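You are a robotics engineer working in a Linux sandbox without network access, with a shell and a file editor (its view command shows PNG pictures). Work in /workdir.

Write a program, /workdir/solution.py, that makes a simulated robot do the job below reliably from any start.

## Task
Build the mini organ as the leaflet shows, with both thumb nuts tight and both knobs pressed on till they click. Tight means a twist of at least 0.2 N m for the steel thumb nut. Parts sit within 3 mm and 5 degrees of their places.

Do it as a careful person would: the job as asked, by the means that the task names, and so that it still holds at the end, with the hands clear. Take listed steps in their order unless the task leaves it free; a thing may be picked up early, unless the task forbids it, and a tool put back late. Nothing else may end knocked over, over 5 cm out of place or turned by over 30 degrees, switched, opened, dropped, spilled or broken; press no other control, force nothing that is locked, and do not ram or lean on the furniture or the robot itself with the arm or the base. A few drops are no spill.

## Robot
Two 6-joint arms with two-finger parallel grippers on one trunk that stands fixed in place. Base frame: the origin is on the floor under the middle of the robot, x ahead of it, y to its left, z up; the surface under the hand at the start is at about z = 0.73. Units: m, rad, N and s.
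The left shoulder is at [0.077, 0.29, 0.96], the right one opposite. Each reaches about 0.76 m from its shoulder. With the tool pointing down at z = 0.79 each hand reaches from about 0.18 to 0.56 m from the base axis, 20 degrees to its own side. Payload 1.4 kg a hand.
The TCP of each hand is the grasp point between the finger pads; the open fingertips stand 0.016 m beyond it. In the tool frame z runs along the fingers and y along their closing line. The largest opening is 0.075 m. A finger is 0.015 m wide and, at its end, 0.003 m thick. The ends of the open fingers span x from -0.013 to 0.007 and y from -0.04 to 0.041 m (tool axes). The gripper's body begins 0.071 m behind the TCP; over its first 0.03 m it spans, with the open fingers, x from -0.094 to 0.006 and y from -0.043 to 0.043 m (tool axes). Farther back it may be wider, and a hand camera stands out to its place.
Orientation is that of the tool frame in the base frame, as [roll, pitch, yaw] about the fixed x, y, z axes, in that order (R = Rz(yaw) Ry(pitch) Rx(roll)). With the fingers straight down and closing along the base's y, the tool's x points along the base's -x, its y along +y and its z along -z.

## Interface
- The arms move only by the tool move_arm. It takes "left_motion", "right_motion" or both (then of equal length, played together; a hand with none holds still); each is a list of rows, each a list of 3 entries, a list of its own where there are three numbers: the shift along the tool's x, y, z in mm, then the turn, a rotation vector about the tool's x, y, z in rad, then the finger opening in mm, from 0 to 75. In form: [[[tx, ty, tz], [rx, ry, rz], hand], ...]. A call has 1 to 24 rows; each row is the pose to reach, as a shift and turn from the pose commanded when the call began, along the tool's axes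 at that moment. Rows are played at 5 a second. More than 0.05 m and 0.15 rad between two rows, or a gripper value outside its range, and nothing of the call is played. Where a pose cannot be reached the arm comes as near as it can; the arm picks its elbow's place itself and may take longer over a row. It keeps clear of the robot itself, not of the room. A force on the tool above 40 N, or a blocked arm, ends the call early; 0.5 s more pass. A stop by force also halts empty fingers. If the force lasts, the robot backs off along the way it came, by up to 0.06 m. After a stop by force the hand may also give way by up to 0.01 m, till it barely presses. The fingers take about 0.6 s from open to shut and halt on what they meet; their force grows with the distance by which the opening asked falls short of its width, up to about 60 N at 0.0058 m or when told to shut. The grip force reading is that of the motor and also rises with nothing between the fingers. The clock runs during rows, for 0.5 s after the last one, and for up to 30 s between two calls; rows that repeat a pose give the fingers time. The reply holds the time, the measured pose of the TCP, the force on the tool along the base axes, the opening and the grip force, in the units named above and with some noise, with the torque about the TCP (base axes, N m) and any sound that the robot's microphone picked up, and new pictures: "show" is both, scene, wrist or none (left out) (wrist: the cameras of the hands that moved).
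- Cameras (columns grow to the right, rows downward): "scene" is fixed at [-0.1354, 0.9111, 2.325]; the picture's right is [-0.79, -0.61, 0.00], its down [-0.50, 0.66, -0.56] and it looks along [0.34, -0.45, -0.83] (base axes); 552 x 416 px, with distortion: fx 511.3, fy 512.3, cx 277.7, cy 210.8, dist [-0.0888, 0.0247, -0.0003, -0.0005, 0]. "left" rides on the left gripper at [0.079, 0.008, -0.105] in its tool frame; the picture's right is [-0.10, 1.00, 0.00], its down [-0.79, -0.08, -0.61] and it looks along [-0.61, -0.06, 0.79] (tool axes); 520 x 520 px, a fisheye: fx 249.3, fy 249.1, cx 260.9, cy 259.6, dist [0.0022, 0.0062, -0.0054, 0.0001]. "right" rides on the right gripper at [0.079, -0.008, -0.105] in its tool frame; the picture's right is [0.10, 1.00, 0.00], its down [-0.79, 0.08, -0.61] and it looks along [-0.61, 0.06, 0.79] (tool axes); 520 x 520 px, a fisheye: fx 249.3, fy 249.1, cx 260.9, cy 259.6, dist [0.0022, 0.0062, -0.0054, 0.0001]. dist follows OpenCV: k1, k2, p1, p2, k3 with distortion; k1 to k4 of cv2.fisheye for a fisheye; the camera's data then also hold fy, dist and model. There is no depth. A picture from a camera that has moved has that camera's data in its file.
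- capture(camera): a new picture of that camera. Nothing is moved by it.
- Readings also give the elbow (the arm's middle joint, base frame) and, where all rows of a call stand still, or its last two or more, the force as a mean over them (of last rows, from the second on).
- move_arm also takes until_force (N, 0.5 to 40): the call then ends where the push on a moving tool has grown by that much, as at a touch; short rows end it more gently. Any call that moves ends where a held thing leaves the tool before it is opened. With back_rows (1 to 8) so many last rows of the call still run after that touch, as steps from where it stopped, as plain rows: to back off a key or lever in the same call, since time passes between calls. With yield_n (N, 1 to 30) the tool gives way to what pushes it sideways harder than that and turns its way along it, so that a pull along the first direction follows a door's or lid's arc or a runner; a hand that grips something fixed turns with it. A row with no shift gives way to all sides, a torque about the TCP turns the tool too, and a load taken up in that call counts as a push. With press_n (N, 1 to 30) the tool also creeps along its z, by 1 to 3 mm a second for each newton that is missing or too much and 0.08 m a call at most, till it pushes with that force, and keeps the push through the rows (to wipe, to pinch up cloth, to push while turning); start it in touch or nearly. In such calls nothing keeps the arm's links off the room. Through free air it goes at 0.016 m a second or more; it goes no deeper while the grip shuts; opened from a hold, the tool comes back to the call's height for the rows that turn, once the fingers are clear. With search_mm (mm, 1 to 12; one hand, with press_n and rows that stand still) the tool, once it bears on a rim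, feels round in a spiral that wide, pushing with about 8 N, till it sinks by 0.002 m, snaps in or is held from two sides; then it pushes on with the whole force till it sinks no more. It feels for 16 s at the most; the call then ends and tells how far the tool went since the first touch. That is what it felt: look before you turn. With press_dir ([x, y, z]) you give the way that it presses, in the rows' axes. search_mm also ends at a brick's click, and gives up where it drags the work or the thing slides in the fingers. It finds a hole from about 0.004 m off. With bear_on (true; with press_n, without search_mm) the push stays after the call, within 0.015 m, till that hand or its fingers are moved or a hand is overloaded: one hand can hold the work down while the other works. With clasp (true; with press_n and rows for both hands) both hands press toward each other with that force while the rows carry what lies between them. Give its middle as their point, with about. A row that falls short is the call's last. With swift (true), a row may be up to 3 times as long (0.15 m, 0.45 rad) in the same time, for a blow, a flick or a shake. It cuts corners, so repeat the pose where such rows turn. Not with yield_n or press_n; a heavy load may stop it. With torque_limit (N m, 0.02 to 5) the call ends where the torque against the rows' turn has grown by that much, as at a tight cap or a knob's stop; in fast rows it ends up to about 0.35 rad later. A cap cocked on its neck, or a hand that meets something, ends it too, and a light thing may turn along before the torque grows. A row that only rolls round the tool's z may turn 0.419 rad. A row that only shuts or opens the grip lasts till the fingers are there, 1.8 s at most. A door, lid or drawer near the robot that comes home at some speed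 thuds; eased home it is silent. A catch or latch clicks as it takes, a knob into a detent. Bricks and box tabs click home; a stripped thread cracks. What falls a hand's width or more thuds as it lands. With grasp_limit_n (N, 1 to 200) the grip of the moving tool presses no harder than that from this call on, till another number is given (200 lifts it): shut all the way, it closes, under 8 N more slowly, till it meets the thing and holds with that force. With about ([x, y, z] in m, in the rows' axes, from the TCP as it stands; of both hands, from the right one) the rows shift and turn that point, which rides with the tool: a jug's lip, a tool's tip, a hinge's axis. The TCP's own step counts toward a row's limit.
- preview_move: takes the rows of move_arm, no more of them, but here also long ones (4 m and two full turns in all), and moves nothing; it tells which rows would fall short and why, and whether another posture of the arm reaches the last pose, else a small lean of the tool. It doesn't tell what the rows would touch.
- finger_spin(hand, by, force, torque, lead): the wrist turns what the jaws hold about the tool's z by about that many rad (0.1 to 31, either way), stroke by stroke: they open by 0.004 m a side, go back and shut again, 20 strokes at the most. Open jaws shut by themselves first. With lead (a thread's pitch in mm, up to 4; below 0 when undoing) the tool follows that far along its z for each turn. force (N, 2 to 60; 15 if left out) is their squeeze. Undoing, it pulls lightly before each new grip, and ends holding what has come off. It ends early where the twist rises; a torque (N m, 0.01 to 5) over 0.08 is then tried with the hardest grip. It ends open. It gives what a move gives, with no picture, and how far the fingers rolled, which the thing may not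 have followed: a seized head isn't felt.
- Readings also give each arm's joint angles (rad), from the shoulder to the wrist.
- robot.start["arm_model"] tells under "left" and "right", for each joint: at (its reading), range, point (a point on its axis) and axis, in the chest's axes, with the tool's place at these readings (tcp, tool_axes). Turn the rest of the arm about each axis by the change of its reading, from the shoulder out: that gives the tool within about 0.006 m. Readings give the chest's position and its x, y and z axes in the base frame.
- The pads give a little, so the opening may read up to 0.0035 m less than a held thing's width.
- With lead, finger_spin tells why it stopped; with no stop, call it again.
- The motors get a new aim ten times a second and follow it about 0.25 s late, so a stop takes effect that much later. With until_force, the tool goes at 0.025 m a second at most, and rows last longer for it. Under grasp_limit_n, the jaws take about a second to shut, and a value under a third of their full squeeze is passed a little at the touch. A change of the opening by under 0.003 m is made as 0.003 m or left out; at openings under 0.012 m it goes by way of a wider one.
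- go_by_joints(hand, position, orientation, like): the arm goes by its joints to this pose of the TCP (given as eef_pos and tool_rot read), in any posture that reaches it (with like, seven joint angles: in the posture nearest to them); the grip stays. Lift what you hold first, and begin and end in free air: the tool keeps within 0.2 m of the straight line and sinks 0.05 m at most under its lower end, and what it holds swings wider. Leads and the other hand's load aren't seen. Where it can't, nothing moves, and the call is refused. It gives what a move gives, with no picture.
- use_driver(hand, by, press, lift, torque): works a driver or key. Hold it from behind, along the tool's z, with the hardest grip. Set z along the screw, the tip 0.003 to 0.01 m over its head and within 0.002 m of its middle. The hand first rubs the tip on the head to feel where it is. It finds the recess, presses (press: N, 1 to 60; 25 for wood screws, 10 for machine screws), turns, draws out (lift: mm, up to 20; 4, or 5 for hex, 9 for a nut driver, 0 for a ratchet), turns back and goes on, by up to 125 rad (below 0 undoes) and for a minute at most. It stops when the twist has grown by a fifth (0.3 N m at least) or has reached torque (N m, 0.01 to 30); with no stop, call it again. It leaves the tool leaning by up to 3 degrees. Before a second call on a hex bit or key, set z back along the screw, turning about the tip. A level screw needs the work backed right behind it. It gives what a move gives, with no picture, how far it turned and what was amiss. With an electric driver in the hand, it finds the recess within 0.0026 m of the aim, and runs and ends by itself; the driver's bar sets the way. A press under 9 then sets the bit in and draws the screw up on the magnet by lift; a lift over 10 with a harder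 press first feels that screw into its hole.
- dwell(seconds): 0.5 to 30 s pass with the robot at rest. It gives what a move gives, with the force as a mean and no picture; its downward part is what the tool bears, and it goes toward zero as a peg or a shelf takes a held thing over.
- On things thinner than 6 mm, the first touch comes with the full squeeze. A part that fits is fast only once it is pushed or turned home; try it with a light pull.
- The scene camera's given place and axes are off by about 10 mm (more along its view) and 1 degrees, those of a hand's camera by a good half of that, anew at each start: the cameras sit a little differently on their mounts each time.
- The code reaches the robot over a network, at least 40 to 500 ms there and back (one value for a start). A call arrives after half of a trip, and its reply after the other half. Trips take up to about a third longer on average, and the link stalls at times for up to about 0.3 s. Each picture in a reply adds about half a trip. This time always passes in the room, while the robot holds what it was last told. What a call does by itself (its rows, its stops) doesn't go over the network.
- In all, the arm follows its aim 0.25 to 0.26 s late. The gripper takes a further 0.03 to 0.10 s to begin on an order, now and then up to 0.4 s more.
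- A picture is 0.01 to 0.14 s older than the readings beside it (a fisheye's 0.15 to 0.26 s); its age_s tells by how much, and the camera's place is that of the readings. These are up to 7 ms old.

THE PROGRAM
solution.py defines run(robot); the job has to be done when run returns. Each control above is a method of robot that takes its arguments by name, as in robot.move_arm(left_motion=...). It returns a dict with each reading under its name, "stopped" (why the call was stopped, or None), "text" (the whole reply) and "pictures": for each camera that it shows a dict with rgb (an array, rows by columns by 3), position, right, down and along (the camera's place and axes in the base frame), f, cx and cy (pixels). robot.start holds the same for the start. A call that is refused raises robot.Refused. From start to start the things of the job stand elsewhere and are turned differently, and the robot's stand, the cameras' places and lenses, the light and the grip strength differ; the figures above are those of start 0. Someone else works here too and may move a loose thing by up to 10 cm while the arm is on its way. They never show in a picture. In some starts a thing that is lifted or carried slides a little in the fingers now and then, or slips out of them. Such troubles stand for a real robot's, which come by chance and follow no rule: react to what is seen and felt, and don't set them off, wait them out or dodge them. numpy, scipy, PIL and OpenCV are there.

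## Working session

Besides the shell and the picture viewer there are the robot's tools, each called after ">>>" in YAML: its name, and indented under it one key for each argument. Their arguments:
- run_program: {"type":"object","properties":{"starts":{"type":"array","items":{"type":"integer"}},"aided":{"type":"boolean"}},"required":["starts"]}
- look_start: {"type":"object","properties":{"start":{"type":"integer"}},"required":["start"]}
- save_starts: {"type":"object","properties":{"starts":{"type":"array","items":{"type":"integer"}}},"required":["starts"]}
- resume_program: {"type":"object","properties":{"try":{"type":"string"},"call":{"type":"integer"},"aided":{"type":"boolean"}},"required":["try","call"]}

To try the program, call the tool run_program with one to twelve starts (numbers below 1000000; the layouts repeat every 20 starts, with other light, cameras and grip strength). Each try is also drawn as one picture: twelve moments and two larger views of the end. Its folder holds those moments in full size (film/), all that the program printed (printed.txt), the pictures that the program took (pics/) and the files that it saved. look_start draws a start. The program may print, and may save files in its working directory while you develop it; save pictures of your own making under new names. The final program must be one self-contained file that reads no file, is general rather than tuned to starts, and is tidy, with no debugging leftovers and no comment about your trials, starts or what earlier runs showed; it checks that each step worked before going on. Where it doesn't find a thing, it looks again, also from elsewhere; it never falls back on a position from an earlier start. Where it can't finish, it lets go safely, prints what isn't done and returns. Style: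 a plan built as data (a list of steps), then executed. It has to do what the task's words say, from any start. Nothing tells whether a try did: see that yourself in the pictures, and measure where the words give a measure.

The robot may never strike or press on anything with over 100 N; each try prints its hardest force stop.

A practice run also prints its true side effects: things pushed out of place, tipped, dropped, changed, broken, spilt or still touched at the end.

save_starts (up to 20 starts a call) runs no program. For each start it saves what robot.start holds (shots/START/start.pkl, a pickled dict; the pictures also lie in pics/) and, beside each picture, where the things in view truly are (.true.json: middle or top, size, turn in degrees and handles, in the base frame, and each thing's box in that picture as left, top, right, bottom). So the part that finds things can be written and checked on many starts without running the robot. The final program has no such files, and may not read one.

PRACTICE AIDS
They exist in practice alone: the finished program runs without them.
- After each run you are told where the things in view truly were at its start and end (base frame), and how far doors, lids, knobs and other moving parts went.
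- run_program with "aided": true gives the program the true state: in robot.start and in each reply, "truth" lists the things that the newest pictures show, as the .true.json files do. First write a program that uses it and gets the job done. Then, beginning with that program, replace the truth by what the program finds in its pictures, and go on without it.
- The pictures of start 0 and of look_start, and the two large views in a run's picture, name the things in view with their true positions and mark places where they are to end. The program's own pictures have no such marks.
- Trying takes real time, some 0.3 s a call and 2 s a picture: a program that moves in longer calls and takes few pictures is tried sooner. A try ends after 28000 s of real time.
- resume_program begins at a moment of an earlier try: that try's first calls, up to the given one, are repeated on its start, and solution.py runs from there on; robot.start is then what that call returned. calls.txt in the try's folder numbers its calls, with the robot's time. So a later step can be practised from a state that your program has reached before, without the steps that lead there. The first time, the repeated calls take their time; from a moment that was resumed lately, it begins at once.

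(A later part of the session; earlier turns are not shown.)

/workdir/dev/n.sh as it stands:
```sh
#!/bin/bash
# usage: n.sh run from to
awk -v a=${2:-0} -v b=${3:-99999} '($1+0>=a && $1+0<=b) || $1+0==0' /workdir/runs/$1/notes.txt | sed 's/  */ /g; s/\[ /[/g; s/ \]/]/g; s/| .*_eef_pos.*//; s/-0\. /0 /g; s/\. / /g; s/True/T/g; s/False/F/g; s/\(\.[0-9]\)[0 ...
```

>>> run_program:
  starts: [1,12,14,0,4,5,6,9,13,3,18,7]

```text
start 1: the program ran to its end; ended at 658 s after 243 calls; force stops 2, the hardest at 40 N; side effects: none; picture: runs/012_start1/film.png
truly, at the start (base frame, m): mini organ case middle [0.393, 0.077, 0.769], turned -90.0 degrees; loose white key middle [0.443, 0.314, 0.746], turned -91.0 degrees; loose white key middle [0.267, 0.314, 0.746], turned -90.0 degrees; loose white key middle [0.515, 0.482, 0.746], turned -72.0 degrees; loose white key middle [0.206, 0.182, 0.746], turned 180.0 degrees; loose white key middle [0.542, 0.367, 0.745], turned 96.0 degrees; loose white key middle [0.443, 0.258, 0.746], turned -89.0 degrees; loose white key middle [0.267, 0.371, 0.746], turned -92.0 degrees; loose white key middle [0.399, 0.421, 0.746], turned 165.0 degrees; loose black key middle [0.27, -0.086, 0.751], turned -93.0 degrees; loose black key middle [0.243, -0.145, 0.751], turned -89.0 degrees; loose black key middle [0.243, -0.194, 0.751], turned -91.0 degrees; loose black key middle [0.28, -0.239, 0.751], turned 106.0 degrees; loose black key middle [0.217, -0.335, 0.751], turned -48.0 degrees; contact strip middle [0.238, 0.077, 0.742], turned -90.0 degrees; encoder circuit board middle [0.36, -0.168, 0.763], turned -90.0 degrees
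truly, at the end (base frame, m): mini organ case middle [0.364, 0.068, 0.769], turned -97.0 degrees; loose white key middle [0.443, 0.314, 0.746], turned -91.0 degrees; loose white key middle [0.267, 0.314, 0.746], turned -90.0 degrees; loose white key middle [0.515, 0.482, 0.746], turned -72.0 degrees; loose white key middle [0.206, 0.183, 0.746], turned 180.0 degrees; loose white key middle [0.542, 0.366, 0.745], turned 97.0 degrees; loose white key middle [0.443, 0.258, 0.746], turned -89.0 degrees; loose white key middle [0.267, 0.371, 0.746], turned -92.0 degrees; loose white key middle [0.399, 0.421, 0.746], turned 165.0 degrees; loose black key middle [0.27, -0.086, 0.751], turned -93.0 degrees; loose black key middle [0.243, -0.145, 0.751], turned -89.0 degrees; loose black key middle [0.243, -0.194, 0.751], turned -91.0 degrees; loose black key middle [0.28, -0.239, 0.751], turned 106.0 degrees; loose black key middle [0.217, -0.335, 0.751], turned -48.0 degrees; contact strip middle [0.238, 0.077, 0.742], turned -90.0 degrees; encoder circuit board middle [0.36, -0.168, 0.763], turned -90.0 degrees
calls 243 t 657.7 cpu 55

start 12: the program ran to its end; ended at 191 s after 78 calls; force stops 1, the hardest at 40 N; side effects: none; picture: runs/012_start12/film.png
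truly, at the start (base frame, m): mini organ case middle [0.385, 0.023, 0.769], turned -90.0 degrees; loose white key middle [0.435, 0.26, 0.746], turned -91.0 degrees; loose white key middle [0.259, 0.26, 0.746], turned -90.0 degrees; loose white key middle [0.436, 0.442, 0.746], turned 94.0 degrees; loose white key middle [0.24, 0.209, 0.746], turned 102.0 degrees; loose white key middle [0.435, 0.315, 0.746], turned -88.0 degrees; loose white key middle [0.435, 0.204, 0.746], turned -89.0 degrees; loose white key middle [0.234, 0.325, 0.746], turned 74.0 degrees; loose white key middle [0.487, 0.364, 0.746], turned 90.0 degrees; loose black key middle [0.236, -0.152, 0.751], turned -92.0 degrees; loose black key middle [0.219, -0.292, 0.751], turned -73.0 degrees; loose black key middle [0.236, -0.248, 0.751], turned -91.0 degrees; loose black key middle [0.229, -0.39, 0.751], turned 91.0 degrees; loose black key middle [0.403, -0.215, 0.751], turned 7.0 degrees; contact strip middle [0.23, 0.023, 0.742], turned -90.0 degrees; encoder circuit board middle [0.342, -0.293, 0.763], turned 92.0 degrees
truly, at the end (base frame, m): mini organ case middle [0.385, 0.022, 0.769], turned -90.0 degrees; loose white key middle [0.435, 0.26, 0.746], turned -91.0 degrees; loose white key middle [0.259, 0.26, 0.746], turned -90.0 degrees; loose white key middle [0.436, 0.442, 0.746], turned 94.0 degrees; loose white key middle [0.24, 0.209, 0.746], turned 102.0 degrees; loose white key middle [0.435, 0.315, 0.746], turned -88.0 degrees; loose white key middle [0.435, 0.204, 0.746], turned -89.0 degrees; loose white key middle [0.234, 0.325, 0.746], turned 74.0 degrees; loose white key middle [0.487, 0.364, 0.746], turned 90.0 degrees; loose black key middle [0.236, -0.152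, 0.751], turned -92.0 degrees; loose black key middle [0.219, -0.292, 0.751], turned -73.0 degrees; loose black key middle [0.236, -0.248, 0.751], turned -91.0 degrees; loose black key middle [0.229, -0.39, 0.751], turned 91.0 degrees; loose black key middle [0.403, -0.215, 0.751], turned 7.0 degrees; contact strip middle [0.23, 0.023, 0.742], turned -90.0 degrees; encoder circuit board middle [0.342, -0.293, 0.763], turned 92.0 degrees
self.name + '_motion': rows}, **options)
  File "solution.py", line 1976, in call
    d = getattr(s.r, name)(**kw); s.n += 1; s.put(name, kw, d); return d
           ~~~~~~~~~~~~^^
Refused: the rows must be a list of 1 to 24 entries

calls 77 t 190.8 cpu 28

start 14: the program ran to its end; ended at 869 s after 523 calls; force stops 0; side effects: none; picture: runs/012_start14/film.png
truly, at the start (base frame, m): mini organ case middle [0.385, -0.027, 0.769], turned -90.0 degrees; loose white key middle [0.435, 0.21, 0.746], turned -91.0 degrees; loose white key middle [0.259, 0.21, 0.746], turned -90.0 degrees; loose white key middle [0.462, 0.421, 0.742], turned -87.0 degrees; loose white key middle [0.259, 0.154, 0.746], turned -88.0 degrees; loose white key middle [0.435, 0.265, 0.746], turned -88.0 degrees; loose white key middle [0.435, 0.154, 0.746], turned -89.0 degrees; loose white key middle [0.281, 0.289, 0.746], turned -64.0 degrees; loose white key middle [0.498, 0.335, 0.746], turned 89.0 degrees; loose black key middle [0.236, -0.202, 0.751], turned -92.0 degrees; loose black key middle [0.236, -0.25, 0.751], turned -89.0 degrees; loose black key middle [0.236, -0.298, 0.751], turned -91.0 degrees; loose black key middle [0.31, -0.428, 0.751], turned -11.0 degrees; loose black key middle [0.215, -0.425,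 0.751], turned 38.0 degrees; contact strip middle [0.231, -0.089, 0.742], turned -110.0 degrees; encoder circuit board middle [0.353, -0.272, 0.763], turned -90.0 degrees
truly, at the end (base frame, m): mini organ case middle [0.38, -0.023, 0.769], turned -92.0 degrees; loose white key middle [0.435, 0.21, 0.746], turned -91.0 degrees; loose white key middle [0.259, 0.21, 0.746], turned -90.0 degrees; loose white key middle [0.462, 0.422, 0.742], turned -86.0 degrees; loose white key middle [0.259, 0.154, 0.746], turned -88.0 degrees; loose white key middle [0.435, 0.266, 0.746], turned -88.0 degrees; loose white key middle [0.435, 0.154, 0.746], turned -89.0 degrees; loose white key middle [0.28, 0.289, 0.746], turned -64.0 degrees; loose white key middle [0.498, 0.335, 0.746], turned 89.0 degrees; loose black key middle [0.236, -0.202, 0.751], turned -92.0 degrees; loose black key middle [0.236, -0.25, 0.751], turned -89.0 degrees; loose black key middle [0.236, -0.298, 0.751], turned -91.0 degrees; loose black key middle [0.309, -0.428, 0.751], turned -10.0 degrees; loose black key middle [0.215, -0.425, 0.751], turned 38.0 degrees; contact strip middle [0.231, -0.089, 0.742], turned -110.0 degrees; encoder circuit board middle [0.353, -0.272, 0.763], turned -90.0 degrees
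calls 523 t 868.4 cpu 51

start 0: the program ran to its end; ended at 851 s after 510 calls; force stops 0; side effects: none; picture: runs/012_start0/film.png
truly, at the start (base frame, m): mini organ case middle [0.494, 0.024, 0.769], turned -89.0 degrees; loose white key middle [0.542, 0.262, 0.746], turned -90.0 degrees; loose white key middle [0.366, 0.26, 0.746], turned -89.0 degrees; loose white key middle [0.581, 0.465, 0.746], turned -78.0 degrees; loose white key middle [0.366, 0.203, 0.746], turned -88.0 degrees; loose white key middle [0.541, 0.317, 0.746], turned -88.0 degrees; loose white key middle [0.556, 0.225, 0.746], turned 91.0 degrees; loose white key middle [0.338, 0.302, 0.746], turned -94.0 degrees; loose white key middle [0.541, 0.393, 0.746], turned 92.0 degrees; loose black key middle [0.35, -0.122, 0.751], turned -139.0 degrees; loose black key middle [0.348, -0.2, 0.751], turned -88.0 degrees; loose black key middle [0.342, -0.336, 0.751], turned -92.0 degrees; loose black key middle [0.349, -0.296, 0.751], turned -87.0 degrees; loose black key middle [0.444, -0.41, 0.751], turned -89.0 degrees; contact strip middle [0.357, 0.026, 0.742], turned -77.0 degrees; encoder circuit board middle [0.465, -0.221, 0.763], turned -89.0 degrees
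truly, at the end (base frame, m): mini organ case middle [0.371, 0.011, 0.769], turned -89.0 degrees; loose white key middle [0.542, 0.261, 0.746], turned -90.0 degrees; loose white key middle [0.366, 0.259, 0.746], turned -89.0 degrees; loose white key middle [0.581, 0.464, 0.746], turned -78.0 degrees; loose white key middle [0.366, 0.203, 0.746], turned -88.0 degrees; loose white key middle [0.541, 0.317, 0.746], turned -88.0 degrees; loose white key middle [0.556, 0.225, 0.746], turned 91.0 degrees; loose white key middle [0.337, 0.301, 0.746], turned -94.0 degrees; loose white key middle [0.54, 0.393, 0.746], turned 92.0 degrees; loose black key middle [0.36, -0.244, 0.751], turned -89.0 degrees; loose black key middle [0.348, -0.201, 0.751], turned -88.0 degrees; loose black key middle [0.342, -0.336, 0.751], turned -92.0 degrees; loose black key middle [0.349, -0.297, 0.751], turned -87.0 degrees; loose black key middle [0.444, -0.411, 0.751], turned -89.0 degrees; contact strip middle [0.425, 0.355, 0.742], turned 1.0 degrees; encoder circuit board middle [0.465, -0.222, 0.763], turned -89.0 degrees
calls 510 t 851.1 cpu 65

start 4: the program ran to its end; ended at 849 s after 547 calls; force stops 2, the hardest at 42 N; side effects: none; picture: runs/012_start4/film.png
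truly, at the start (base frame, m): mini organ case middle [0.438, -0.031, 0.769], turned -90.0 degrees; loose white key middle [0.489, 0.206, 0.746], turned -91.0 degrees; loose white key middle [0.313, 0.206, 0.746], turned -90.0 degrees; loose white key middle [0.514, 0.355, 0.746], turned -92.0 degrees; loose white key middle [0.313, 0.15, 0.746], turned -89.0 degrees; loose white key middle [0.489, 0.261, 0.746], turned -89.0 degrees; loose white key middle [0.489, 0.15, 0.746], turned -89.0 degrees; loose white key middle [0.313, 0.263, 0.746], turned -92.0 degrees; loose white key middle [0.489, 0.318, 0.746], turned -90.0 degrees; loose black key middle [0.258, -0.171, 0.751], turned -58.0 degrees; loose black key middle [0.288, -0.253, 0.751], turned 80.0 degrees; loose black key middle [0.289, -0.302, 0.751], turned -91.0 degrees; loose black key middle [0.289, -0.349, 0.751], turned -88.0 degrees; loose black key middle [0.3, -0.429, 0.751], turned 135.0 degrees; contact strip middle [0.29, -0.005, 0.742], turned -92.0 degrees; encoder circuit board middle [0.406, -0.276, 0.763], turned -90.0 degrees
truly, at the end (base frame, m): mini organ case middle [0.365, 0.015, 0.769], turned -89.0 degrees; loose white key middle [0.49, 0.212, 0.746], turned -91.0 degrees; loose white key middle [0.314, 0.212, 0.746], turned -90.0 degrees; loose white key middle [0.516, 0.361, 0.746], turned -92.0 degrees; loose white key middle [0.314, 0.156, 0.746], turned -88.0 degrees; loose white key middle [0.491, 0.267, 0.746], turned -89.0 degrees; loose white key middle [0.49, 0.156, 0.746], turned -89.0 degrees; loose white key middle [0.315, 0.269, 0.746], turned -92.0 degrees; loose white key middle [0.491, 0.324, 0.746], turned -90.0 degrees; loose black key middle [0.318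, -0.202, 0.751], turned -97.0 degrees; loose black key middle [0.29, -0.247, 0.751], turned 80.0 degrees; loose black key middle [0.291, -0.296, 0.751], turned -91.0 degrees; loose black key middle [0.291, -0.343, 0.751], turned -88.0 degrees; loose black key middle [0.302, -0.423, 0.751], turned 135.0 degrees; contact strip middle [0.445, -0.277, 0.742], turned 90.0 degrees; encoder circuit board middle [0.408, -0.27, 0.763], turned -90.0 degrees
calls 547 t 848.4 cpu 59

start 5: the program ran to its end; ended at 705 s after 201 calls; force stops 0; side effects: none; picture: runs/012_start5/film.png
truly, at the start (base frame, m): mini organ case middle [0.391, 0.071, 0.769], turned -90.0 degrees; loose white key middle [0.443, 0.308, 0.746], turned -91.0 degrees; loose white key middle [0.267, 0.309, 0.746], turned -90.0 degrees; loose white key middle [0.444, 0.476, 0.746], turned -92.0 degrees; loose white key middle [0.266, 0.253, 0.746], turned -89.0 degrees; loose white key middle [0.443, 0.364, 0.746], turned -89.0 degrees; loose white key middle [0.442, 0.252, 0.746], turned -90.0 degrees; loose white key middle [0.267, 0.366, 0.746], turned -92.0 degrees; loose white key middle [0.444, 0.42, 0.746], turned -90.0 degrees; loose black key middle [0.24, -0.103, 0.751], turned -92.0 degrees; loose black key middle [0.255, -0.148, 0.751], turned -73.0 degrees; loose black key middle [0.24, -0.199, 0.751], turned -91.0 degrees; loose black key middle [0.239, -0.246, 0.751], turned -88.0 degrees; loose black key middle [0.241, -0.311, 0.751], turned -100.0 degrees; contact strip middle [0.236, 0.018, 0.742], turned -73.0 degrees; encoder circuit board middle [0.357, -0.173, 0.763], turned -90.0 degrees
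truly, at the end (base frame, m): mini organ case middle [0.354, 0.079, 0.769], turned -88.0 degrees; loose white key middle [0.443, 0.308, 0.746], turned -91.0 degrees; loose white key middle [0.267, 0.309, 0.746], turned -91.0 degrees; loose white key middle [0.444, 0.476, 0.746], turned -92.0 degrees; loose white key middle [0.266, 0.253, 0.746], turned -89.0 degrees; loose white key middle [0.443, 0.363, 0.746], turned -89.0 degrees; loose white key middle [0.442, 0.252, 0.746], turned -90.0 degrees; loose white key middle [0.267, 0.366, 0.746], turned -92.0 degrees; loose white key middle [0.444, 0.42, 0.746], turned -90.0 degrees; loose black key middle [0.24, -0.103, 0.751], turned -92.0 degrees; loose black key middle [0.255, -0.148, 0.751], turned -73.0 degrees; loose black key middle [0.24, -0.198, 0.751], turned -91.0 degrees; loose black key middle [0.239, -0.246, 0.751], turned -88.0 degrees; loose black key middle [0.241, -0.311, 0.751], turned -100.0 degrees; contact strip middle [0.491, -0.179, 0.742], turned -91.0 degrees; encoder circuit board middle [0.357, -0.173, 0.763], turned -90.0 degrees
calls 201 t 704.5 cpu 53

start 6: the program ran to its end; ended at 934 s after 585 calls; force stops 5, the hardest at 40 N; side effects: none; picture: runs/012_start6/film.png
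truly, at the start (base frame, m): mini organ case middle [0.435, -0.077, 0.769], turned -90.0 degrees; loose white key middle [0.485, 0.16, 0.746], turned -91.0 degrees; loose white key middle [0.309, 0.16, 0.746], turned -90.0 degrees; loose white key middle [0.568, 0.35, 0.746], turned -71.0 degrees; loose white key middle [0.309, 0.103, 0.746], turned -88.0 degrees; loose white key middle [0.485, 0.215, 0.746], turned -88.0 degrees; loose white key middle [0.485, 0.104, 0.746], turned -89.0 degrees; loose white key middle [0.367, 0.269, 0.746], turned -8.0 degrees; loose white key middle [0.485, 0.272, 0.746], turned -90.0 degrees; loose black key middle [0.327, -0.244, 0.751], turned -67.0 degrees; loose black key middle [0.286, -0.3, 0.751], turned -89.0 degrees; loose black key middle [0.286, -0.348, 0.751], turned -91.0 degrees; loose black key middle [0.296, -0.392, 0.751], turned 106.0 degrees; loose black key middle [0.458, -0.386, 0.751], turned -1.0 degrees; contact strip middle [0.28, -0.077, 0.742], turned -90.0 degrees; encoder circuit board middle [0.403, -0.322, 0.763], turned -90.0 degrees
truly, at the end (base frame, m): mini organ case middle [0.365, -0.077, 0.769], turned -88.0 degrees; loose white key middle [0.485, 0.16, 0.746], turned -91.0 degrees; loose white key middle [0.309, 0.16, 0.746], turned -90.0 degrees; loose white key middle [0.568, 0.35, 0.746], turned -71.0 degrees; loose white key middle [0.309, 0.104, 0.746], turned -88.0 degrees; loose white key middle [0.485, 0.215, 0.746], turned -89.0 degrees; loose white key middle [0.485, 0.103, 0.746], turned -89.0 degrees; loose white key middle [0.367, 0.269, 0.746], turned -8.0 degrees; loose white key middle [0.485, 0.272, 0.746], turned -90.0 degrees; loose black key middle [0.328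, -0.243, 0.751], turned -67.0 degrees; loose black key middle [0.286, -0.3, 0.751], turned -89.0 degrees; loose black key middle [0.286, -0.348, 0.751], turned -91.0 degrees; loose black key middle [0.296, -0.392, 0.751], turned 106.0 degrees; loose black key middle [0.458, -0.386, 0.751], turned -1.0 degrees; contact strip middle [0.331, -0.452, 0.742], turned -165.0 degrees; encoder circuit board middle [0.403, -0.322, 0.763], turned -90.0 degrees
calls 585 t 933.5 cpu 69

start 9: the program ran to its end; ended at 449 s after 141 calls; force stops 0; side effects: none; picture: runs/012_start9/film.png
truly, at the start (base frame, m): mini organ case middle [0.399, 0.069, 0.769], turned -90.0 degrees; loose white key middle [0.449, 0.306, 0.746], turned -91.0 degrees; loose white key middle [0.273, 0.306, 0.746], turned -90.0 degrees; loose white key middle [0.4, 0.479, 0.746], turned 70.0 degrees; loose white key middle [0.273, 0.249, 0.746], turned -88.0 degrees; loose white key middle [0.449, 0.362, 0.746], turned -88.0 degrees; loose white key middle [0.449, 0.25, 0.746], turned -89.0 degrees; loose white key middle [0.273, 0.362, 0.746], turned -91.0 degrees; loose white key middle [0.448, 0.418, 0.746], turned -90.0 degrees; loose black key middle [0.197, 0.091, 0.751], turned 179.0 degrees; loose black key middle [0.325, -0.346, 0.751], turned -85.0 degrees; loose black key middle [0.318, -0.252, 0.751], turned 1.0 degrees; loose black key middle [0.301, -0.132, 0.751], turned -28.0 degrees; loose black key middle [0.411, -0.228, 0.751], turned -7.0 degrees; contact strip middle [0.24, -0.009, 0.742], turned 94.0 degrees; encoder circuit board middle [0.368, -0.176, 0.763], turned -90.0 degrees
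truly, at the end (base frame, m): mini organ case middle [0.364, 0.069, 0.769], turned -91.0 degrees; loose white key middle [0.449, 0.306, 0.746], turned -91.0 degrees; loose white key middle [0.273, 0.306, 0.746], turned -90.0 degrees; loose white key middle [0.4, 0.479, 0.746], turned 70.0 degrees; loose white key middle [0.273, 0.249, 0.746], turned -88.0 degrees; loose white key middle [0.449, 0.362, 0.746], turned -88.0 degrees; loose white key middle [0.449, 0.25, 0.746], turned -89.0 degrees; loose white key middle [0.273, 0.362, 0.746], turned -92.0 degrees; loose white key middle [0.449, 0.418, 0.746], turned -90.0 degrees; loose black key middle [0.197, 0.091, 0.751], turned 179.0 degrees; loose black key middle [0.325, -0.346, 0.751], turned -85.0 degrees; loose black key middle [0.318, -0.252, 0.751], turned 1.0 degrees; loose black key middle [0.301, -0.132, 0.751], turned -28.0 degrees; loose black key middle [0.411, -0.228, 0.751], turned -7.0 degrees; contact strip middle [0.24, -0.009, 0.742], turned 94.0 degrees; encoder circuit board middle [0.368, -0.176, 0.763], turned -90.0 degrees
calls 141 t 448.7 cpu 63

start 13: the program ran to its end; ended at 466 s after 173 calls; force stops 0; side effects: none; picture: runs/012_start13/film.png
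truly, at the start (base frame, m): mini organ case middle [0.435, 0.023, 0.769], turned -90.0 degrees; loose white key middle [0.485, 0.26, 0.746], turned -91.0 degrees; loose white key middle [0.297, 0.165, 0.746], turned 90.0 degrees; loose white key middle [0.545, 0.423, 0.746], turned -98.0 degrees; loose white key middle [0.309, 0.203, 0.746], turned -88.0 degrees; loose white key middle [0.485, 0.315, 0.746], turned -88.0 degrees; loose white key middle [0.485, 0.204, 0.746], turned -89.0 degrees; loose white key middle [0.271, 0.325, 0.746], turned 162.0 degrees; loose white key middle [0.485, 0.372, 0.746], turned -90.0 degrees; loose black key middle [0.33, -0.141, 0.751], turned -91.0 degrees; loose black key middle [0.286, -0.2, 0.751], turned -89.0 degrees; loose black key middle [0.316, -0.258, 0.751], turned -104.0 degrees; loose black key middle [0.331, -0.308, 0.751], turned -74.0 degrees; loose black key middle [0.267, -0.385, 0.751], turned -32.0 degrees; contact strip middle [0.28, 0.023, 0.742], turned -90.0 degrees; encoder circuit board middle [0.417, -0.183, 0.763], turned -93.0 degrees
truly, at the end (base frame, m): mini organ case middle [0.374, 0.072, 0.769], turned -75.0 degrees; loose white key middle [0.485, 0.26, 0.746], turned -91.0 degrees; loose white key middle [0.307, 0.306, 0.746], turned 165.0 degrees; loose white key middle [0.309, 0.204, 0.746], turned -88.0 degrees; loose white key middle [0.485, 0.315, 0.746], turned -88.0 degrees; loose white key middle [0.481, 0.214, 0.746], turned -98.0 degrees; loose white key middle [0.27, 0.325, 0.746], turned 162.0 degrees; loose white key middle [0.485, 0.372, 0.746], turned -90.0 degrees; loose black key middle [0.33, -0.141, 0.751], turned -91.0 degrees; loose black key middle [0.286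, -0.2, 0.751], turned -89.0 degrees; loose black key middle [0.316, -0.258, 0.751], turned -104.0 degrees; loose black key middle [0.331, -0.307, 0.751], turned -74.0 degrees; loose black key middle [0.267, -0.385, 0.751], turned -32.0 degrees; contact strip middle [0.251, -0.043, 0.742], turned -89.0 degrees; encoder circuit board middle [0.432, -0.222, 0.763], turned -90.0 degrees; top cover middle [0.433, 0.087, 0.785], turned -75.0 degrees
calls 173 t 465.8 cpu 58

start 3: the program ran to its end; ended at 495 s after 175 calls; force stops 0; side effects: none; picture: runs/012_start3/film.png
truly, at the start (base frame, m): mini organ case middle [0.535, -0.027, 0.769], turned -90.0 degrees; loose white key middle [0.585, 0.21, 0.746], turned -91.0 degrees; loose white key middle [0.409, 0.21, 0.746], turned -90.0 degrees; loose white key middle [0.626, 0.382, 0.746], turned 95.0 degrees; loose white key middle [0.409, 0.153, 0.746], turned -88.0 degrees; loose white key middle [0.668, 0.272, 0.746], turned -90.0 degrees; loose white key middle [0.585, 0.154, 0.746], turned -89.0 degrees; loose white key middle [0.403, 0.271, 0.746], turned -82.0 degrees; loose white key middle [0.688, 0.313, 0.745], turned 91.0 degrees; loose black key middle [0.363, -0.197, 0.751], turned -112.0 degrees; loose black key middle [0.551, -0.414, 0.751], turned -11.0 degrees; loose black key middle [0.386, -0.298, 0.751], turned -91.0 degrees; loose black key middle [0.36, -0.38, 0.751], turned -6.0 degrees; loose black key middle [0.438, -0.431, 0.751], turned -10.0 degrees; contact strip middle [0.38, -0.027, 0.742], turned -90.0 degrees; encoder circuit board middle [0.495, -0.261, 0.763], turned -96.0 degrees
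truly, at the end (base frame, m): mini organ case middle [0.41, -0.034, 0.769], turned -90.0 degrees; loose white key middle [0.585, 0.21, 0.746], turned -91.0 degrees; loose white key middle [0.409, 0.21, 0.746], turned -90.0 degrees; loose white key middle [0.397, -0.093, 0.763], turned -90.0 degrees; loose white key middle [0.409, 0.153, 0.746], turned -88.0 degrees; loose white key middle [0.668, 0.272, 0.746], turned -90.0 degrees; loose white key middle [0.585, 0.154, 0.746], turned -89.0 degrees; loose white key middle [0.396, 0.001, 0.763], turned -90.0 degrees; loose white key middle [0.558, -0.077, 0.746], turned 0.0 degrees; loose black key middle [0.362, -0.197, 0.751], turned -112.0 degrees; loose black key middle [0.551, -0.414, 0.751], turned -11.0 degrees; loose black key middle [0.386, -0.298, 0.751], turned -91.0 degrees; loose black key middle [0.36, -0.38, 0.751], turned -6.0 degrees; loose black key middle [0.438, -0.431, 0.751], turned -10.0 degrees; contact strip middle [0.483, 0.329, 0.742], turned -30.0 degrees; encoder circuit board middle [0.495, -0.261, 0.763], turned -96.0 degrees
calls 175 t 494.6 cpu 55

start 18: the program ran to its end; ended at 222 s after 58 calls; force stops 0; side effects: none; picture: runs/012_start18/film.png
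truly, at the start (base frame, m): mini organ case middle [0.535, 0.073, 0.769], turned -90.0 degrees; loose white key middle [0.585, 0.31, 0.746], turned -91.0 degrees; loose white key middle [0.427, 0.538, 0.74], turned 4.0 degrees; loose white key middle [0.585, 0.478, 0.746], turned -92.0 degrees; loose white key middle [0.409, 0.254, 0.746], turned -88.0 degrees; loose white key middle [0.585, 0.366, 0.746], turned -88.0 degrees; loose white key middle [0.585, 0.254, 0.746], turned -89.0 degrees; loose white key middle [0.384, 0.358, 0.746], turned 93.0 degrees; loose white key middle [0.585, 0.422, 0.746], turned -90.0 degrees; loose black key middle [0.371, -0.08, 0.751], turned -130.0 degrees; loose black key middle [0.386, -0.15, 0.751], turned -89.0 degrees; loose black key middle [0.385, -0.207, 0.751], turned 56.0 degrees; loose black key middle [0.404, -0.346, 0.751], turned -113.0 degrees; loose black key middle [0.386, -0.294, 0.751], turned -90.0 degrees; contact strip middle [0.38, 0.073, 0.742], turned -90.0 degrees; encoder circuit board middle [0.503, -0.172, 0.763], turned -90.0 degrees
truly, at the end (base frame, m): mini organ case middle [0.535, 0.073, 0.769], turned -90.0 degrees; loose white key middle [0.585, 0.31, 0.746], turned -91.0 degrees; loose white key middle [0.427, 0.538, 0.74], turned 4.0 degrees; loose white key middle [0.585, 0.478, 0.746], turned -92.0 degrees; loose white key middle [0.585, 0.366, 0.746], turned -88.0 degrees; loose white key middle [0.585, 0.254, 0.746], turned -89.0 degrees; loose white key middle [0.585, 0.422, 0.746], turned -90.0 degrees; loose black key middle [0.477, -0.301, 0.751], turned 30.0 degrees; loose black key middle [0.386, -0.15, 0.751], turned -89.0 degrees; loose black key middle [0.385,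 -0.207, 0.751], turned 56.0 degrees; loose black key middle [0.404, -0.346, 0.751], turned -113.0 degrees; loose black key middle [0.386, -0.294, 0.751], turned -90.0 degrees; contact strip middle [0.38, 0.073, 0.742], turned -90.0 degrees; encoder circuit board middle [0.503, -0.172, 0.763], turned -90.0 degrees; top cover middle [0.61, -0.212, 0.744], turned -90.0 degrees; encoder knob middle [0.54, -0.295, 0.746], turned -64.0 degrees
.survey(); snap(w);w.bring_near();snap(w)
                                        ~~~~~~~~~~~~^^
  File "solution.py", line 1761, in bring_near
    self.clear_way(self.scene.case, place)
    ~~~~~~~~~~~~~~^^^^^^^^^^^^^^^^^^^^^^^^
  File "solution.py", line 1753, in clear_way
    raise Stuck(f'the way for the {thing.kind} cannot be cleared')
<run_path>.Stuck: the way for the case cannot be cleared

calls 58 t 221.6 cpu 41

start 7: the program ran to its end; ended at 488 s after 194 calls; force stops 0; side effects: none; picture: runs/012_start7/film.png
truly, at the start (base frame, m): mini organ case middle [0.435, -0.077, 0.769], turned -90.0 degrees; loose white key middle [0.485, 0.16, 0.746], turned -91.0 degrees; loose white key middle [0.309, 0.16, 0.746], turned -90.0 degrees; loose white key middle [0.454, 0.325, 0.746], turned 94.0 degrees; loose white key middle [0.309, 0.103, 0.746], turned -88.0 degrees; loose white key middle [0.485, 0.215, 0.746], turned -88.0 degrees; loose white key middle [0.485, 0.104, 0.746], turned -89.0 degrees; loose white key middle [0.309, 0.216, 0.746], turned -92.0 degrees; loose white key middle [0.485, 0.272, 0.746], turned -90.0 degrees; loose black key middle [0.286, -0.252, 0.751], turned -92.0 degrees; loose black key middle [0.286, -0.3, 0.751], turned -89.0 degrees; loose black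 key middle [0.3, -0.503, 0.751], turned -133.0 degrees; loose black key middle [0.286, -0.396, 0.751], turned -88.0 degrees; loose black key middle [0.286, -0.444, 0.751], turned -90.0 degrees; contact strip middle [0.272, -0.114, 0.742], turned -90.0 degrees; encoder circuit board middle [0.403, -0.322, 0.763], turned -90.0 degrees
truly, at the end (base frame, m): mini organ case middle [0.349, -0.074, 0.769], turned -90.0 degrees; loose white key middle [0.335, 0.008, 0.764], turned -90.0 degrees; loose white key middle [0.335, -0.015, 0.764], turned -90.0 degrees; loose white key middle [0.335, -0.132, 0.764], turned -90.0 degrees; loose white key middle [0.335, -0.063, 0.764], turned -90.0 degrees; loose white key middle [0.335, -0.085, 0.764], turned -90.0 degrees; loose white key middle [0.335, -0.109, 0.764], turned -90.0 degrees; loose white key middle [0.335, -0.039, 0.764], turned -90.0 degrees; loose white key middle [0.485, 0.272, 0.746], turned -90.0 degrees; loose black key middle [0.286, -0.252, 0.751], turned -92.0 degrees; loose black key middle [0.286, -0.3, 0.751], turned -89.0 degrees; loose black key middle [0.3, -0.503, 0.751], turned -133.0 degrees; loose black key middle [0.286, -0.396, 0.751], turned -88.0 degrees; loose black key middle [0.286, -0.444, 0.751], turned -90.0 degrees; contact strip middle [0.32, -0.074, 0.752], turned 90.0 degrees; encoder circuit board middle [0.421, -0.073, 0.777], turned -90.0 degrees
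calls 194 t 488.2 cpu 64
```

```bash
cd /workdir; W=150 dev/n.sh 012_start5 | sed -n '/PLAN (.nut/,$p' | sed "s/\['\?\(case\|cover\|nut\).*'\]/\0/; s/'//g" | head -75
```

```text
 49 157 PLAN (nut, [234.0, 499.0], left, cost 0.2, [0.0, 0.0, 4.0], pitch 0, F)
 51 167 pick nut T moved [0 0 0 0 0 2.2] miss [-3 -0.7 -1.2]
 52 170 pick nut T moved [0 0 0.1 0 0 10.4] miss [-1.1 -0.7 -1.3]
 54 174 shut [-0.7 0.9 -0.8 -0.2 -0.2 0.2] gap 22.4 of 24.0 59.8
 56 181 carry TT [-0.5 1.5 2.2 0 -0.1 -0.] at [-1.2 1.1 37.4 -0.5 -0.1 0.3]
 57 183 carry TT [-0.4 1.5 2.1 0 -0.1 -0.] at [0.6 0.4 10.5 0 0.4 -0.]
 58 185 carry TT [-0.4 1.5 2 0.1 -0.1 -0.] at [1.9 0.3 9.5 -0.1 0.1 -0.]
 59 187 carry TT [-0.4 1.5 1.9 0.1 -0.1 -0.] at [2.1 0.1 9.4 -0.1 -0.6 -0.]
 60 188 roll T j6 1.50 twist 0.06 F [-4.0, 0.1, 3.5] at [1.7 -0.2 9.] gap 22.4 59.7
 60 188 nut at [[1.9 -0.7 9.9]]
 61 192 roll T j6 -1.27 twist 0.01 F [0.2, 0.7, 1.4] at [0 1.2 7.8] gap 22.4 59.9
 61 192 nut at [[0.1 1.5 8.5]]
 62 194 roll T j6 -1.27 twist 0.01 F [0.7, -0.3, -1.5] at [0.4 1.3 15.8] gap 22.4 60.8
 62 194 PULL 8.5 14.3
 63 196 roll T j6 -1.27 twist 0.01 F [0.8, -0.6, 1.7] at [3.8 0.2 9.5] gap 22.4 60.4
 64 199 roll T j6 1.27 twist -0.01 F [3.8, -0.6, -0.7] at [1.3 -3 6.1] gap 38.4 0.0
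 64 199 NUT [case, cover] [[0 0 9.5]] [355.9 79.8] -2.0
 65 205 roll T j6 -1.28 twist 0.03 F [-2.2, 0.7, 0.0] at [-0.2 3.4 5.2] gap 10.5 14.7
 66 208 roll T j6 1.28 twist -0.01 F [1.7, 0.3, -0.2] at [-0.6 -2.3 5.8] gap 38.4 0.0
 66 208 NUT [case, cover] [[0 0 9.5]] [355.9 79.8] -2.0
 67 214 roll T j6 -1.28 twist -0.03 F [1.0, -1.2, -0.1] at [1.7 0.9 4.8] gap 0.3 0.0
 68 217 roll T j6 1.27 twist -0.02 F [-0.2, 0.9, 1.1] at [-0.8 -1.5 6.3] gap 38.4 0.1
 68 217 NUT [case, cover] [[0 0 9.5]] [356 79.8] -2.0
 69 223 roll T j6 -1.28 twist 0.01 F [-0.1, -0.4, 0.9] at [1.9 0.9 4.4] gap 0.0 44.2
 70 226 roll T j6 1.27 twist 0.00 F [2.1, 0.2, -0.4] at [1.2 -1.9 6.6] gap 38.1 0.0
 70 226 NUT [case, cover] [[0 0 9.5]] [356 79.8] -2.0
 71 232 roll T j6 -1.28 twist -0.02 F [0.3, 0.3, -0.3] at [1.9 2.1 4.6] gap 0.0 11.0
 72 235 roll T j6 1.28 twist 0.00 F [3.4, -0.5, -2.1] at [-0.2 -2.4 7.1] gap 38.1 0.2
 72 235 NUT [case, cover] [[0 0 9.5]] [356 79.8] -2.0
 73 241 roll T j6 -1.28 twist 0.02 F [0.5, -0.1, 0.5] at [1.6 1.3 4.8] gap 0.0 45.6
 74 244 roll T j6 1.28 twist -0.06 F [4.1, -0.5, -1.7] at [-0.1 -1.9 6.3] gap 38.1 0.1
 74 244 NUT [case, cover] [[0 0 9.5]] [356 79.8] -2.0
 75 250 roll T j6 -1.28 twist 0.02 F [1.4, 0.3, -0.9] at [0.8 2.5 5.] gap 0.0 11.4
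 76 253 roll T j6 1.28 twist -0.03 F [1.4, -0.6, -0.7] at [0.6 -2.7 6.6] gap 38.1 0.1
 76 253 NUT [case, cover] [[0 0 9.5]] [356 79.8] -2.0
 77 259 roll T j6 -1.28 twist 0.02 F [1.9, -0.9, 0.7] at [2.5 2.2 4.7] gap 0.0 5.2
 78 262 roll T j6 1.28 twist -0.01 F [1.7, -0.1, -0.3] at [0.5 -1.2 5.5] gap 38.1 0.0
 78 262 NUT [case, cover] [[0 0 9.5]] [356 79.8] -2.0
 79 268 roll T j6 -1.27 twist 0.05 F [1.2, 0.3, -0.5] at [1.5 0.8 5.] gap 0.0 5.0
 80 271 roll T j6 1.28 twist -0.02 F [0.8, -1.1, -1.0] at [-0.7 -2.5 6.3] gap 38.1 0.0
 80 271 NUT [case, cover] [[0 0 9.5]] [356 79.8] -2.0
 81 277 roll T j6 -1.28 twist 0.01 F [-3.5, 1.0, 0.7] at [0.1 1.4 4.5] gap 0.0 9.3
 82 280 roll T j6 1.28 twist 0.00 F [-3.7, 0.6, 0.7] at [-0.8 -1.8 6.7] gap 38.1 0.0
 82 280 NUT [case, cover] [[0 0 9.5]] [356 79.8] -2.0
 83 286 roll T j6 -1.28 twist 0.03 F [-0.4, 0.1, 0.3] at [2 1.5 4.8] gap 0.0 11.1
 84 289 roll T j6 1.28 twist -0.02 F [1.4, 0.2, -0.2] at [1.2 -1.3 6.2] gap 38.1 0.0
 84 289 NUT [case, cover] [[0 0 9.5]] [356 79.8] -2.0
 85 295 roll T j6 -1.28 twist -0.01 F [0.0, 0.0, 0.1] at [1.7 2.3 4.8] gap 0.0 8.7
 86 298 roll T j6 1.28 twist -0.04 F [-3.4, 0.9, 0.1] at [-0.2 -2.1 5.8] gap 38.1 0.0
 86 298 NUT [case, cover] [[0 0 9.5]] [356 79.8] -2.0
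 87 304 roll T j6 -1.28 twist 0.00 F [-1.1, 0.8, -0.3] at [-0.7 2.9 5.3] gap 0.0 0.1
 88 307 roll T j6 1.28 twist -0.04 F [1.0, -0.9, -0.3] at [-0.1 -1.9 5.4] gap 38.1 0.1
 88 307 NUT [case, cover] [[0 0 9.5]] [356 79.8] -2.0
 89 313 roll T j6 -1.28 twist -0.03 F [2.2, -0.4, 0.7] at [1.6 1.6 5.] gap 0.0 0.0
 90 316 roll T j6 1.27 twist -0.01 F [-2.3, 0.0, -0.1] at [-0.4 -1.9 6.1] gap 38.1 0.1
 90 316 NUT [case, cover] [[0 0 9.5]] [356 79.8] -2.0
 91 322 roll T j6 -1.28 twist -0.01 F [-0.9, 0.0, -0.4] at [2 0.7 4.8] gap 0.0 11.4
 92 325 roll T j6 1.28 twist -0.03 F [0.9, -1.2, 0.1] at [0.4 -2.4 6.4] gap 38.1 0.1
 92 325 NUT [case, cover] [[0 0 9.5]] [356 79.8] -2.0
 93 331 roll T j6 -1.28 twist 0.02 F [1.6, -0.5, 0.0] at [2.3 1.5 5.] gap 0.0 10.7
 94 334 roll T j6 1.28 twist -0.03 F [1.4, -0.9, -0.4] at [0.2 -2.8 6.1] gap 38.1 0.0
 94 334 NUT [case, cover] [[0 0 9.5]] [356 79.8] -2.0
 95 340 roll T j6 -1.28 twist 0.05 F [2.5, -1.3, -0.2] at [2.6 1.3 5.3] gap 0.0 9.0
 96 343 roll T j6 1.28 twist 0.01 F [0.8, 0.2, 0.5] at [0 -1.6 5.3] gap 38.1 0.1
 96 343 NUT [case, cover] [[0 0 9.5]] [356 79.8] -2.0
 97 349 roll T j6 -1.28 twist 0.01 F [1.2, -1.2, 1.2] at [2.6 1.2 4.9] gap 0.0 10.7
 98 352 roll T j6 1.28 twist -0.03 F [-0.2, -0.4, 0.3] at [1.4 -2.4 5.8] gap 38.1 0.2
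 98 352 NUT [case, cover] [[0 0 9.5]] [356 79.8] -2.0
 99 358 roll T j6 -1.28 twist 0.03 F [-0.6, -1.1, 0.4] at [2.4 1.1 5.7] gap 0.0 5.0
100 361 roll T j6 1.28 twist 0.01 F [0.7, -0.6, 0.0] at [0.9 -1.3 5.9] gap 38.1 0.0
100 361 NUT [case, cover] [[0 0 9.5]] [356 79.8] -2.0
101 367 roll T j6 -1.28 twist -0.03 F [0.6, -0.1, 0.5] at [1.7 1 4.9] gap 0.0 0.1
102 370 roll T j6 1.27 twist 0.01 F [0.8, -1.0, 0.8] at [-0.8 -1.2 6.5] gap 38.1 0.0
102 370 NUT [case, cover] [[0 0 9.5]] [356 79.8] -2.0
103 376 roll T j6 -1.28 twist 0.05 F [-0.6, 0.8, 0.7] at [1.7 1.3 5.] gap 0.0 9.4
```

```bash
cd /workdir; cat > dev/nut.py <<'E'
import sys,re
N=r'-?\d+\.?\d*'
for run in sys.argv[1:]:
    out='\n== '+run;last=None;cnt=0
    for l in open('/workdir/runs/%s/notes.txt'%run.replace('.','_start')):
        w=l.split();v=[float(x) for x in re.findall(N,l.replace('j6',''))]
        if len(w)<3: continue
        if "PLAN ('nut" in l: out+='\n#%s '%w[0];cnt=0;last=1
        if not last: continue
        cnt+=1
        if cnt>LIM if (LIM:=int(__import__('os').environ.get('L',70))) else 0: continue
        if w[2]=='carry' and ' at ' in l: out+=' c(%.1f %.1f %.1f)'%tuple(v[8:11])
        elif w[2]=='nut': out+=' n(%.1f %.1f %.1f)'%tuple(v[2:5])
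        elif w[2]=='PULL': out+=' PULL%s %.1f|'%(w[0],v[3])
        elif w[2]=='NUT': out+=' %s%.1f'%('z' if 'nut' in l else '?',v[4])
        elif w[2]=='roll' and v[10]<30: out+='%s[%.2f%s]'%('' if w[3]=='True' else '!',v[3],'' if 21<v[10]<24.5 else ' g%.0f'%v[10])
        elif w[2] in('STOP','SOUND','STUCK','SEATED'): out+=' <%s %s>'%(w[0],re.sub(r'move_arm stopped in|\(.*hand\):|the ','',' '.join(w[3:]))[:42])
    print(out)
E
python dev/nut.py 012.1 012.12 012.14 012.0 012.4 012.6 012.9 012.13
```

```text
== 012.1
#36 
#40  c(0.1 0.5 36.9) c(-1.3 -0.4 12.3) c(-1.0 -0.5 11.8) c(0.5 1.0 9.4) c(0.7 0.0 9.5) c(0.3 0.5 6.7) c(0.5 0.3 5.2) <54  row 3  torque grew by amount asked; comma>![0.00] n(1.4 1.9 7.4)[-0.06] n(0.6 1.7 6.7)[-0.02] PULL58 9.5|[-0.03] z5.1[-0.03] z5.1[0.01 g25] z4.8[0.00] z4.4[0.02 g25] z3.9[0.05] z3.5[0.05 g25] z3.1[0.02] z2.7[0.03 g25] z2.2[0.02] z1.9[0.03 g25] z1.5[0.01] z1.2[0.04 g25] z0.7[0.02] z0.3[0.13 g25] z-0.2 <89  row 4  torque grew by amount asked; comma>![0.01][0.33][0.25][0.30][0.34][0.33]
#106 
#116  c(-0.0 4.3 31.6) c(-0.9 1.9 10.3) c(0.4 -1.2 9.5) c(0.3 -0.3 8.8) c(-0.5 -0.3 6.2) c(-0.5 -0.2 6.1)[0.02] n(-0.3 -0.6 6.1)[0.00] n(1.6 -21.5 6.2)[-0.05] PULL130 18.0|[0.05] z13.7 <133  row 7  force on tool passed its limit at >![-0.02 g0][0.10 g0][0.20 g0][0.15 g0][0.18 g0][0.15 g0][0.12 g0][0.08 g0][0.04 g0][0.08 g0][0.11 g0][0.08 g0][0.10 g0][0.10 g0][0.12 g0][0.09 g0] ?13.7 <150  row 9  force on tool passed its limit at >![0.03 g0][0.01 g0][-0.04 g0][0.02 g0][0.06 g0][0.07 g0][0.08 g0][-0.01 g0][-0.01 g0][0.04 g0][0.08 g0][0.10 g0][0.15 g0][0.07 g0][0.14 g0][0.00 g0] z8.8[0.00 g0] z4.7[0.07] z4.5[0.07] z3.7[0.03] z3.6[0.08]

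== 012.12
#25 
#36  c(1.1 -0.1 32.0) c(-1.7 0.1 15.1) c(0.1 0.1 11.8) c(-0.5 0.0 9.3) c(-0.5 0.1 9.3) <48  row 6  torque grew by amount asked; comma>![-0.01] n(-0.3 -0.9 6.4)[0.06] n(-0.7 -0.1 6.1)[-0.04] PULL52 7.5|[-0.04] z4.6[0.01] z4.7[0.04] z4.6 <59 move_arm None t: 174.1 | left_eef_pos: [0.>![0.05] <60 move_arm None t: 175.1 | left_eef_pos: [0.>![0.02] <61 move_arm None t: 176.1 | left_eef_pos: [0.>![0.01] <62 move_arm None t: 177.1 | left_eef_pos: [0.>![-0.03] <63 move_arm None t: 178.0 | left_eef_pos: [0.>![0.03] <64 move_arm None t: 179.1 | left_eef_pos: [0.>![-0.01] <65 move_arm None t: 180.1 | left_eef_pos: [0.>![0.02] <66 move_arm None t: 181.1 | left_eef_pos: [0.>![-0.06] <67 move_arm None t: 182.0 | left_eef_pos: [0.>![0.01] <68 move_arm None t: 183.0 | left_eef_pos: [0.>![0.05] <69 move_arm None t: 184.0 | left_eef_pos: [0.>![0.02] <70 move_arm None t: 185.0 | left_eef_pos: [0.>![0.04] <71 move_arm None t: 186.0 | left_eef_pos: [0.>![0.01] <72 move_arm None t: 186.9 | left_eef_pos: [0.>![0.02] <73 move_arm None t: 187.9 | left_eef_pos: [0.>![-0.04][-0.05] <75  row 1  force on tool passed its limit at > z4.5

== 012.14
#29 
#39  <43 move_arm None t: 165.0 | left_eef_pos: [0.>
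#46  c(1.2 -1.3 38.1) c(-0.3 -0.9 12.9) c(0.8 -0.6 10.0) c(0.3 -0.5 8.9) c(0.2 0.0 5.7) c(0.3 0.3 5.5) <58  row 3  torque grew by amount asked; comma>![0.02] n(1.9 -0.4 4.6) <61 move_arm None t: 206.7 | left_eef_pos: [0.>![0.01] n(0.5 -1.0 3.6)[0.04] PULL64 5.4|[0.00] <66 move_arm None t: 214.2 | left_eef_pos: [0.> z6.8 <69 move_arm None t: 218.8 | left_eef_pos: [0.>![0.03] <70 move_arm None t: 220.7 | left_eef_pos: [0.>![-0.03] <71 move_arm None t: 222.2 | left_eef_pos: [0.>![-0.01] <72 move_arm None t: 223.6 | left_eef_pos: [0.>![0.05] <73 move_arm None t: 224.8 | left_eef_pos: [0.>![0.00] <74 move_arm None t: 226.2 | left_eef_pos: [0.>![0.02] <75 move_arm None t: 227.5 | left_eef_pos: [0.>![0.00] <76 move_arm None t: 228.8 | left_eef_pos: [0.>![0.02] <77 move_arm None t: 230.2 | left_eef_pos: [0.>![0.01] <78 move_arm None t: 231.4 | left_eef_pos: [0.>![-0.03] <79 move_arm None t: 232.8 | left_eef_pos: [0.>![0.00] <80 move_arm None t: 234.1 | left_eef_pos: [0.>![-0.01] <81 move_arm None t: 235.4 | left_eef_pos: [0.>![0.01] <82 move_arm None t: 236.7 | left_eef_pos: [0.>![0.00] <83 move_arm None t: 238.0 | left_eef_pos: [0.>![-0.04][0.07] <85 move_arm None t: 241.1 | left_eef_pos: [0.> z6.6 <88 move_arm None t: 245.9 | left_eef_pos: [0.>![0.04] <89  row 3  held thing left tool; commanded po>![0.01 g0] <90 move_arm None t: 249.1 | left_eef_pos: [0.>![0.02 g0] <91 move_arm None t: 250.4 | left_eef_pos: [0.>![0.02 g0] <92 move_arm None t: 251.7 | left_eef_pos: [0.>![0.03 g0] <93 move_arm None t: 253.0 | left_eef_pos: [0.>![0.00 g0] <94 move_arm None t: 254.4 | left_eef_pos: [0.>![0.01 g0]

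== 012.0
#61 
#72  c(-0.2 1.0 35.8) c(0.2 -0.5 11.2) c(-0.2 -1.0 7.1) c(-0.2 -1.0 7.1)[-0.04] n(2.0 0.1 7.6)[0.03] n(0.8 0.0 4.3)[0.00] PULL87 4.7|[0.01] z4.8[0.03] z4.8[0.02] z3.8 <94 move_arm None t: 300.8 | left_eef_pos: [0.>![0.04][0.01][0.01][0.01][0.01][0.05][0.01][0.08][0.04][0.01][0.06][0.05][0.07][0.02][0.10][-0.02] <110 move_arm None t: 322.5 | left_eef_pos: [0.> z3.7 <113 move_arm None t: 325.8 | left_eef_pos: [0.>![0.02][0.03][0.05][0.01][0.07][0.05][0.03][0.06][0.06][0.05][0.01][0.02][0.04][0.03][0.04][0.01] <129 move_arm None t: 347.6 | left_eef_pos: [0.> z3.3 <132 move_arm None t: 351.0 | left_eef_pos: [0.>![0.05][0.01][0.03][0.00][0.01][0.04]

== 012.4
#63 
#74  c(-0.4 2.6 34.6) c(0.7 0.4 11.0) c(0.0 -0.1 6.6) c(0.2 0.0 5.2) <86  row 4  torque grew by amount asked; comma>![0.10] n(1.2 0.8 4.6)[0.08] n(1.1 -0.8 4.1)[0.02] PULL90 5.0|[0.01] z4.6 <93 move_arm None t: 284.5 | left_eef_pos: [0.>![0.09] <94 move_arm None t: 286.1 | left_eef_pos: [0.>![0.04] <95 move_arm None t: 287.3 | left_eef_pos: [0.>![0.01] <96 move_arm None t: 288.5 | left_eef_pos: [0.>![-0.01] <97 move_arm None t: 289.6 | left_eef_pos: [0.>![-0.04] <98 move_arm None t: 290.8 | left_eef_pos: [0.>![0.02] <99 move_arm None t: 291.9 | left_eef_pos: [0.>![-0.03] <100 move_arm None t: 293.1 | left_eef_pos: [0.>![-0.02] <101 move_arm None t: 294.2 | left_eef_pos: [0.>![-0.01] <102 move_arm None t: 295.4 | left_eef_pos: [0.>![-0.07] <103 move_arm None t: 296.6 | left_eef_pos: [0.>![-0.06] <104 move_arm None t: 297.7 | left_eef_pos: [0.>![-0.03] <105 move_arm None t: 298.9 | left_eef_pos: [0.>![-0.08] <106 move_arm None t: 300.1 | left_eef_pos: [0.>![0.02] <107 move_arm None t: 301.2 | left_eef_pos: [0.>![0.00] <108 move_arm None t: 302.4 | left_eef_pos: [0.>![-0.01] <109 move_arm None t: 303.7 |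 left_eef_pos: [0.> z3.9 <112 move_arm None t: 311.5 | left_eef_pos: [0.>![0.11 g25] <113 move_arm None t: 312.6 | left_eef_pos: [0.>![0.06 g20] <114 move_arm None t: 313.8 | left_eef_pos: [0.>![0.08 g20] <115 move_arm None t: 314.9 | left_eef_pos: [0.>![0.10 g20] <116 move_arm None t: 316.1 | left_eef_pos: [0.>![0.11 g20] <117 move_arm None t: 317.2 | left_eef_pos: [0.>![0.14 g20] <118 move_arm None t: 318.4 | left_eef_pos: [0.>![0.06 g20] <119 move_arm None t: 319.6 | left_eef_pos: [0.>![0.13 g20] <120 move_arm None t: 320.8 | left_eef_pos: [0.>

== 012.6
#92  <94 move_arm None t: 279.6 | left_eef_pos: [0.>
#97 
#107  c(0.8 -2.3 35.1) c(0.4 -1.8 12.2) c(1.1 -0.5 11.3) c(0.6 0.1 10.3) c(1.3 -0.7 7.3) c(0.9 -0.6 6.9) <120  row 3  torque grew by amount asked; comma>![-0.03] n(0.6 0.4 5.4) <123  row 4  torque grew by amount asked; comma>![-0.07] n(0.8 0.2 5.1)[-0.03] PULL126 10.2|[0.01] <128 move_arm None t: 347.9 | left_eef_pos: [0.> ?8.1 <131 move_arm None t: 351.9 | left_eef_pos: [0.>![0.00 g14][0.08 g13][0.04 g13][0.06 g13][0.08 g13][0.09 g13][0.04 g13][0.03 g13][-0.02 g13][0.00 g13][0.02 g13][0.02 g13][0.06 g13][0.04 g13][0.04 g13][-0.03 g13] <147 move_arm None t: 371.6 | left_eef_pos: [0.> ?8.1 <150 move_arm None t: 375.9 | left_eef_pos: [0.>![0.01 g0][0.02 g0][0.05 g0][0.03 g0][0.01 g0][0.04 g0][0.03 g0][0.02 g0][0.02 g0][0.05 g0][0.07 g0][0.01 g0][-0.02 g0][0.01 g0][0.02 g0][-0.03 g0] <166 move_arm None t: 395.8 | left_eef_pos: [0.> ?8.1 <169 move_arm None t: 400.3 | left_eef_pos: [0.>![-0.03 g0] <170  row 3  force on tool passed its limit at >![-0.01 g0][0.01 g0][0.02 g0][0.02 g0]

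== 012.9
#51  c(0.9 1.2 35.5) c(0.7 -0.0 12.5) c(0.6 0.3 5.9) c(0.9 0.5 4.1) <61  row 3  torque grew by amount asked; comma>![0.01] n(-0.8 -0.2 2.9)[-0.05] n(-0.6 -0.0 2.9)[0.03] PULL65 3.9|[0.01] z5.0[0.04] z5.0[0.03] z4.8[-0.03 g24] z4.5[0.01] z4.0[0.05] z3.7[0.05] z3.3[0.05] z2.8[0.03] z2.5[0.03] z2.1[-0.04] z1.8[0.00] z1.4[0.05] z1.0[0.04] z0.4 <94  row 10  torque grew by amount asked; comm>![0.03][0.21][0.28][0.32][0.31][0.33][0.30][0.37][0.35][0.39][0.43]

== 012.13
#69  c(0.1 1.0 35.8) c(-0.7 0.0 11.1) c(0.0 0.2 4.7) c(0.1 0.2 4.5) <79  row 3  torque grew by amount asked; comma>![-0.02] n(1.9 0.3 3.8)[0.03] n(-0.3 -1.4 2.9)[-0.03] PULL83 3.6|[-0.05] z4.7[0.05] z4.4[0.02] z4.1[0.07] z3.7[0.02] z3.2[0.01] z3.0[0.07] z2.6[0.02] z2.3[0.05] z1.8[0.06] z1.5[0.07] z1.2[0.03] z0.8[-0.04] z0.3[0.10] z0.1 <112  row 7  held thing left tool; commanded po>![0.01 g0][0.03 g0][0.06 g0][-0.03 g0][0.00 g0][-0.01 g0][0.00 g0][0.03 g0][0.04 g0][0.00 g0][-0.03 g0][0.01 g0]
```

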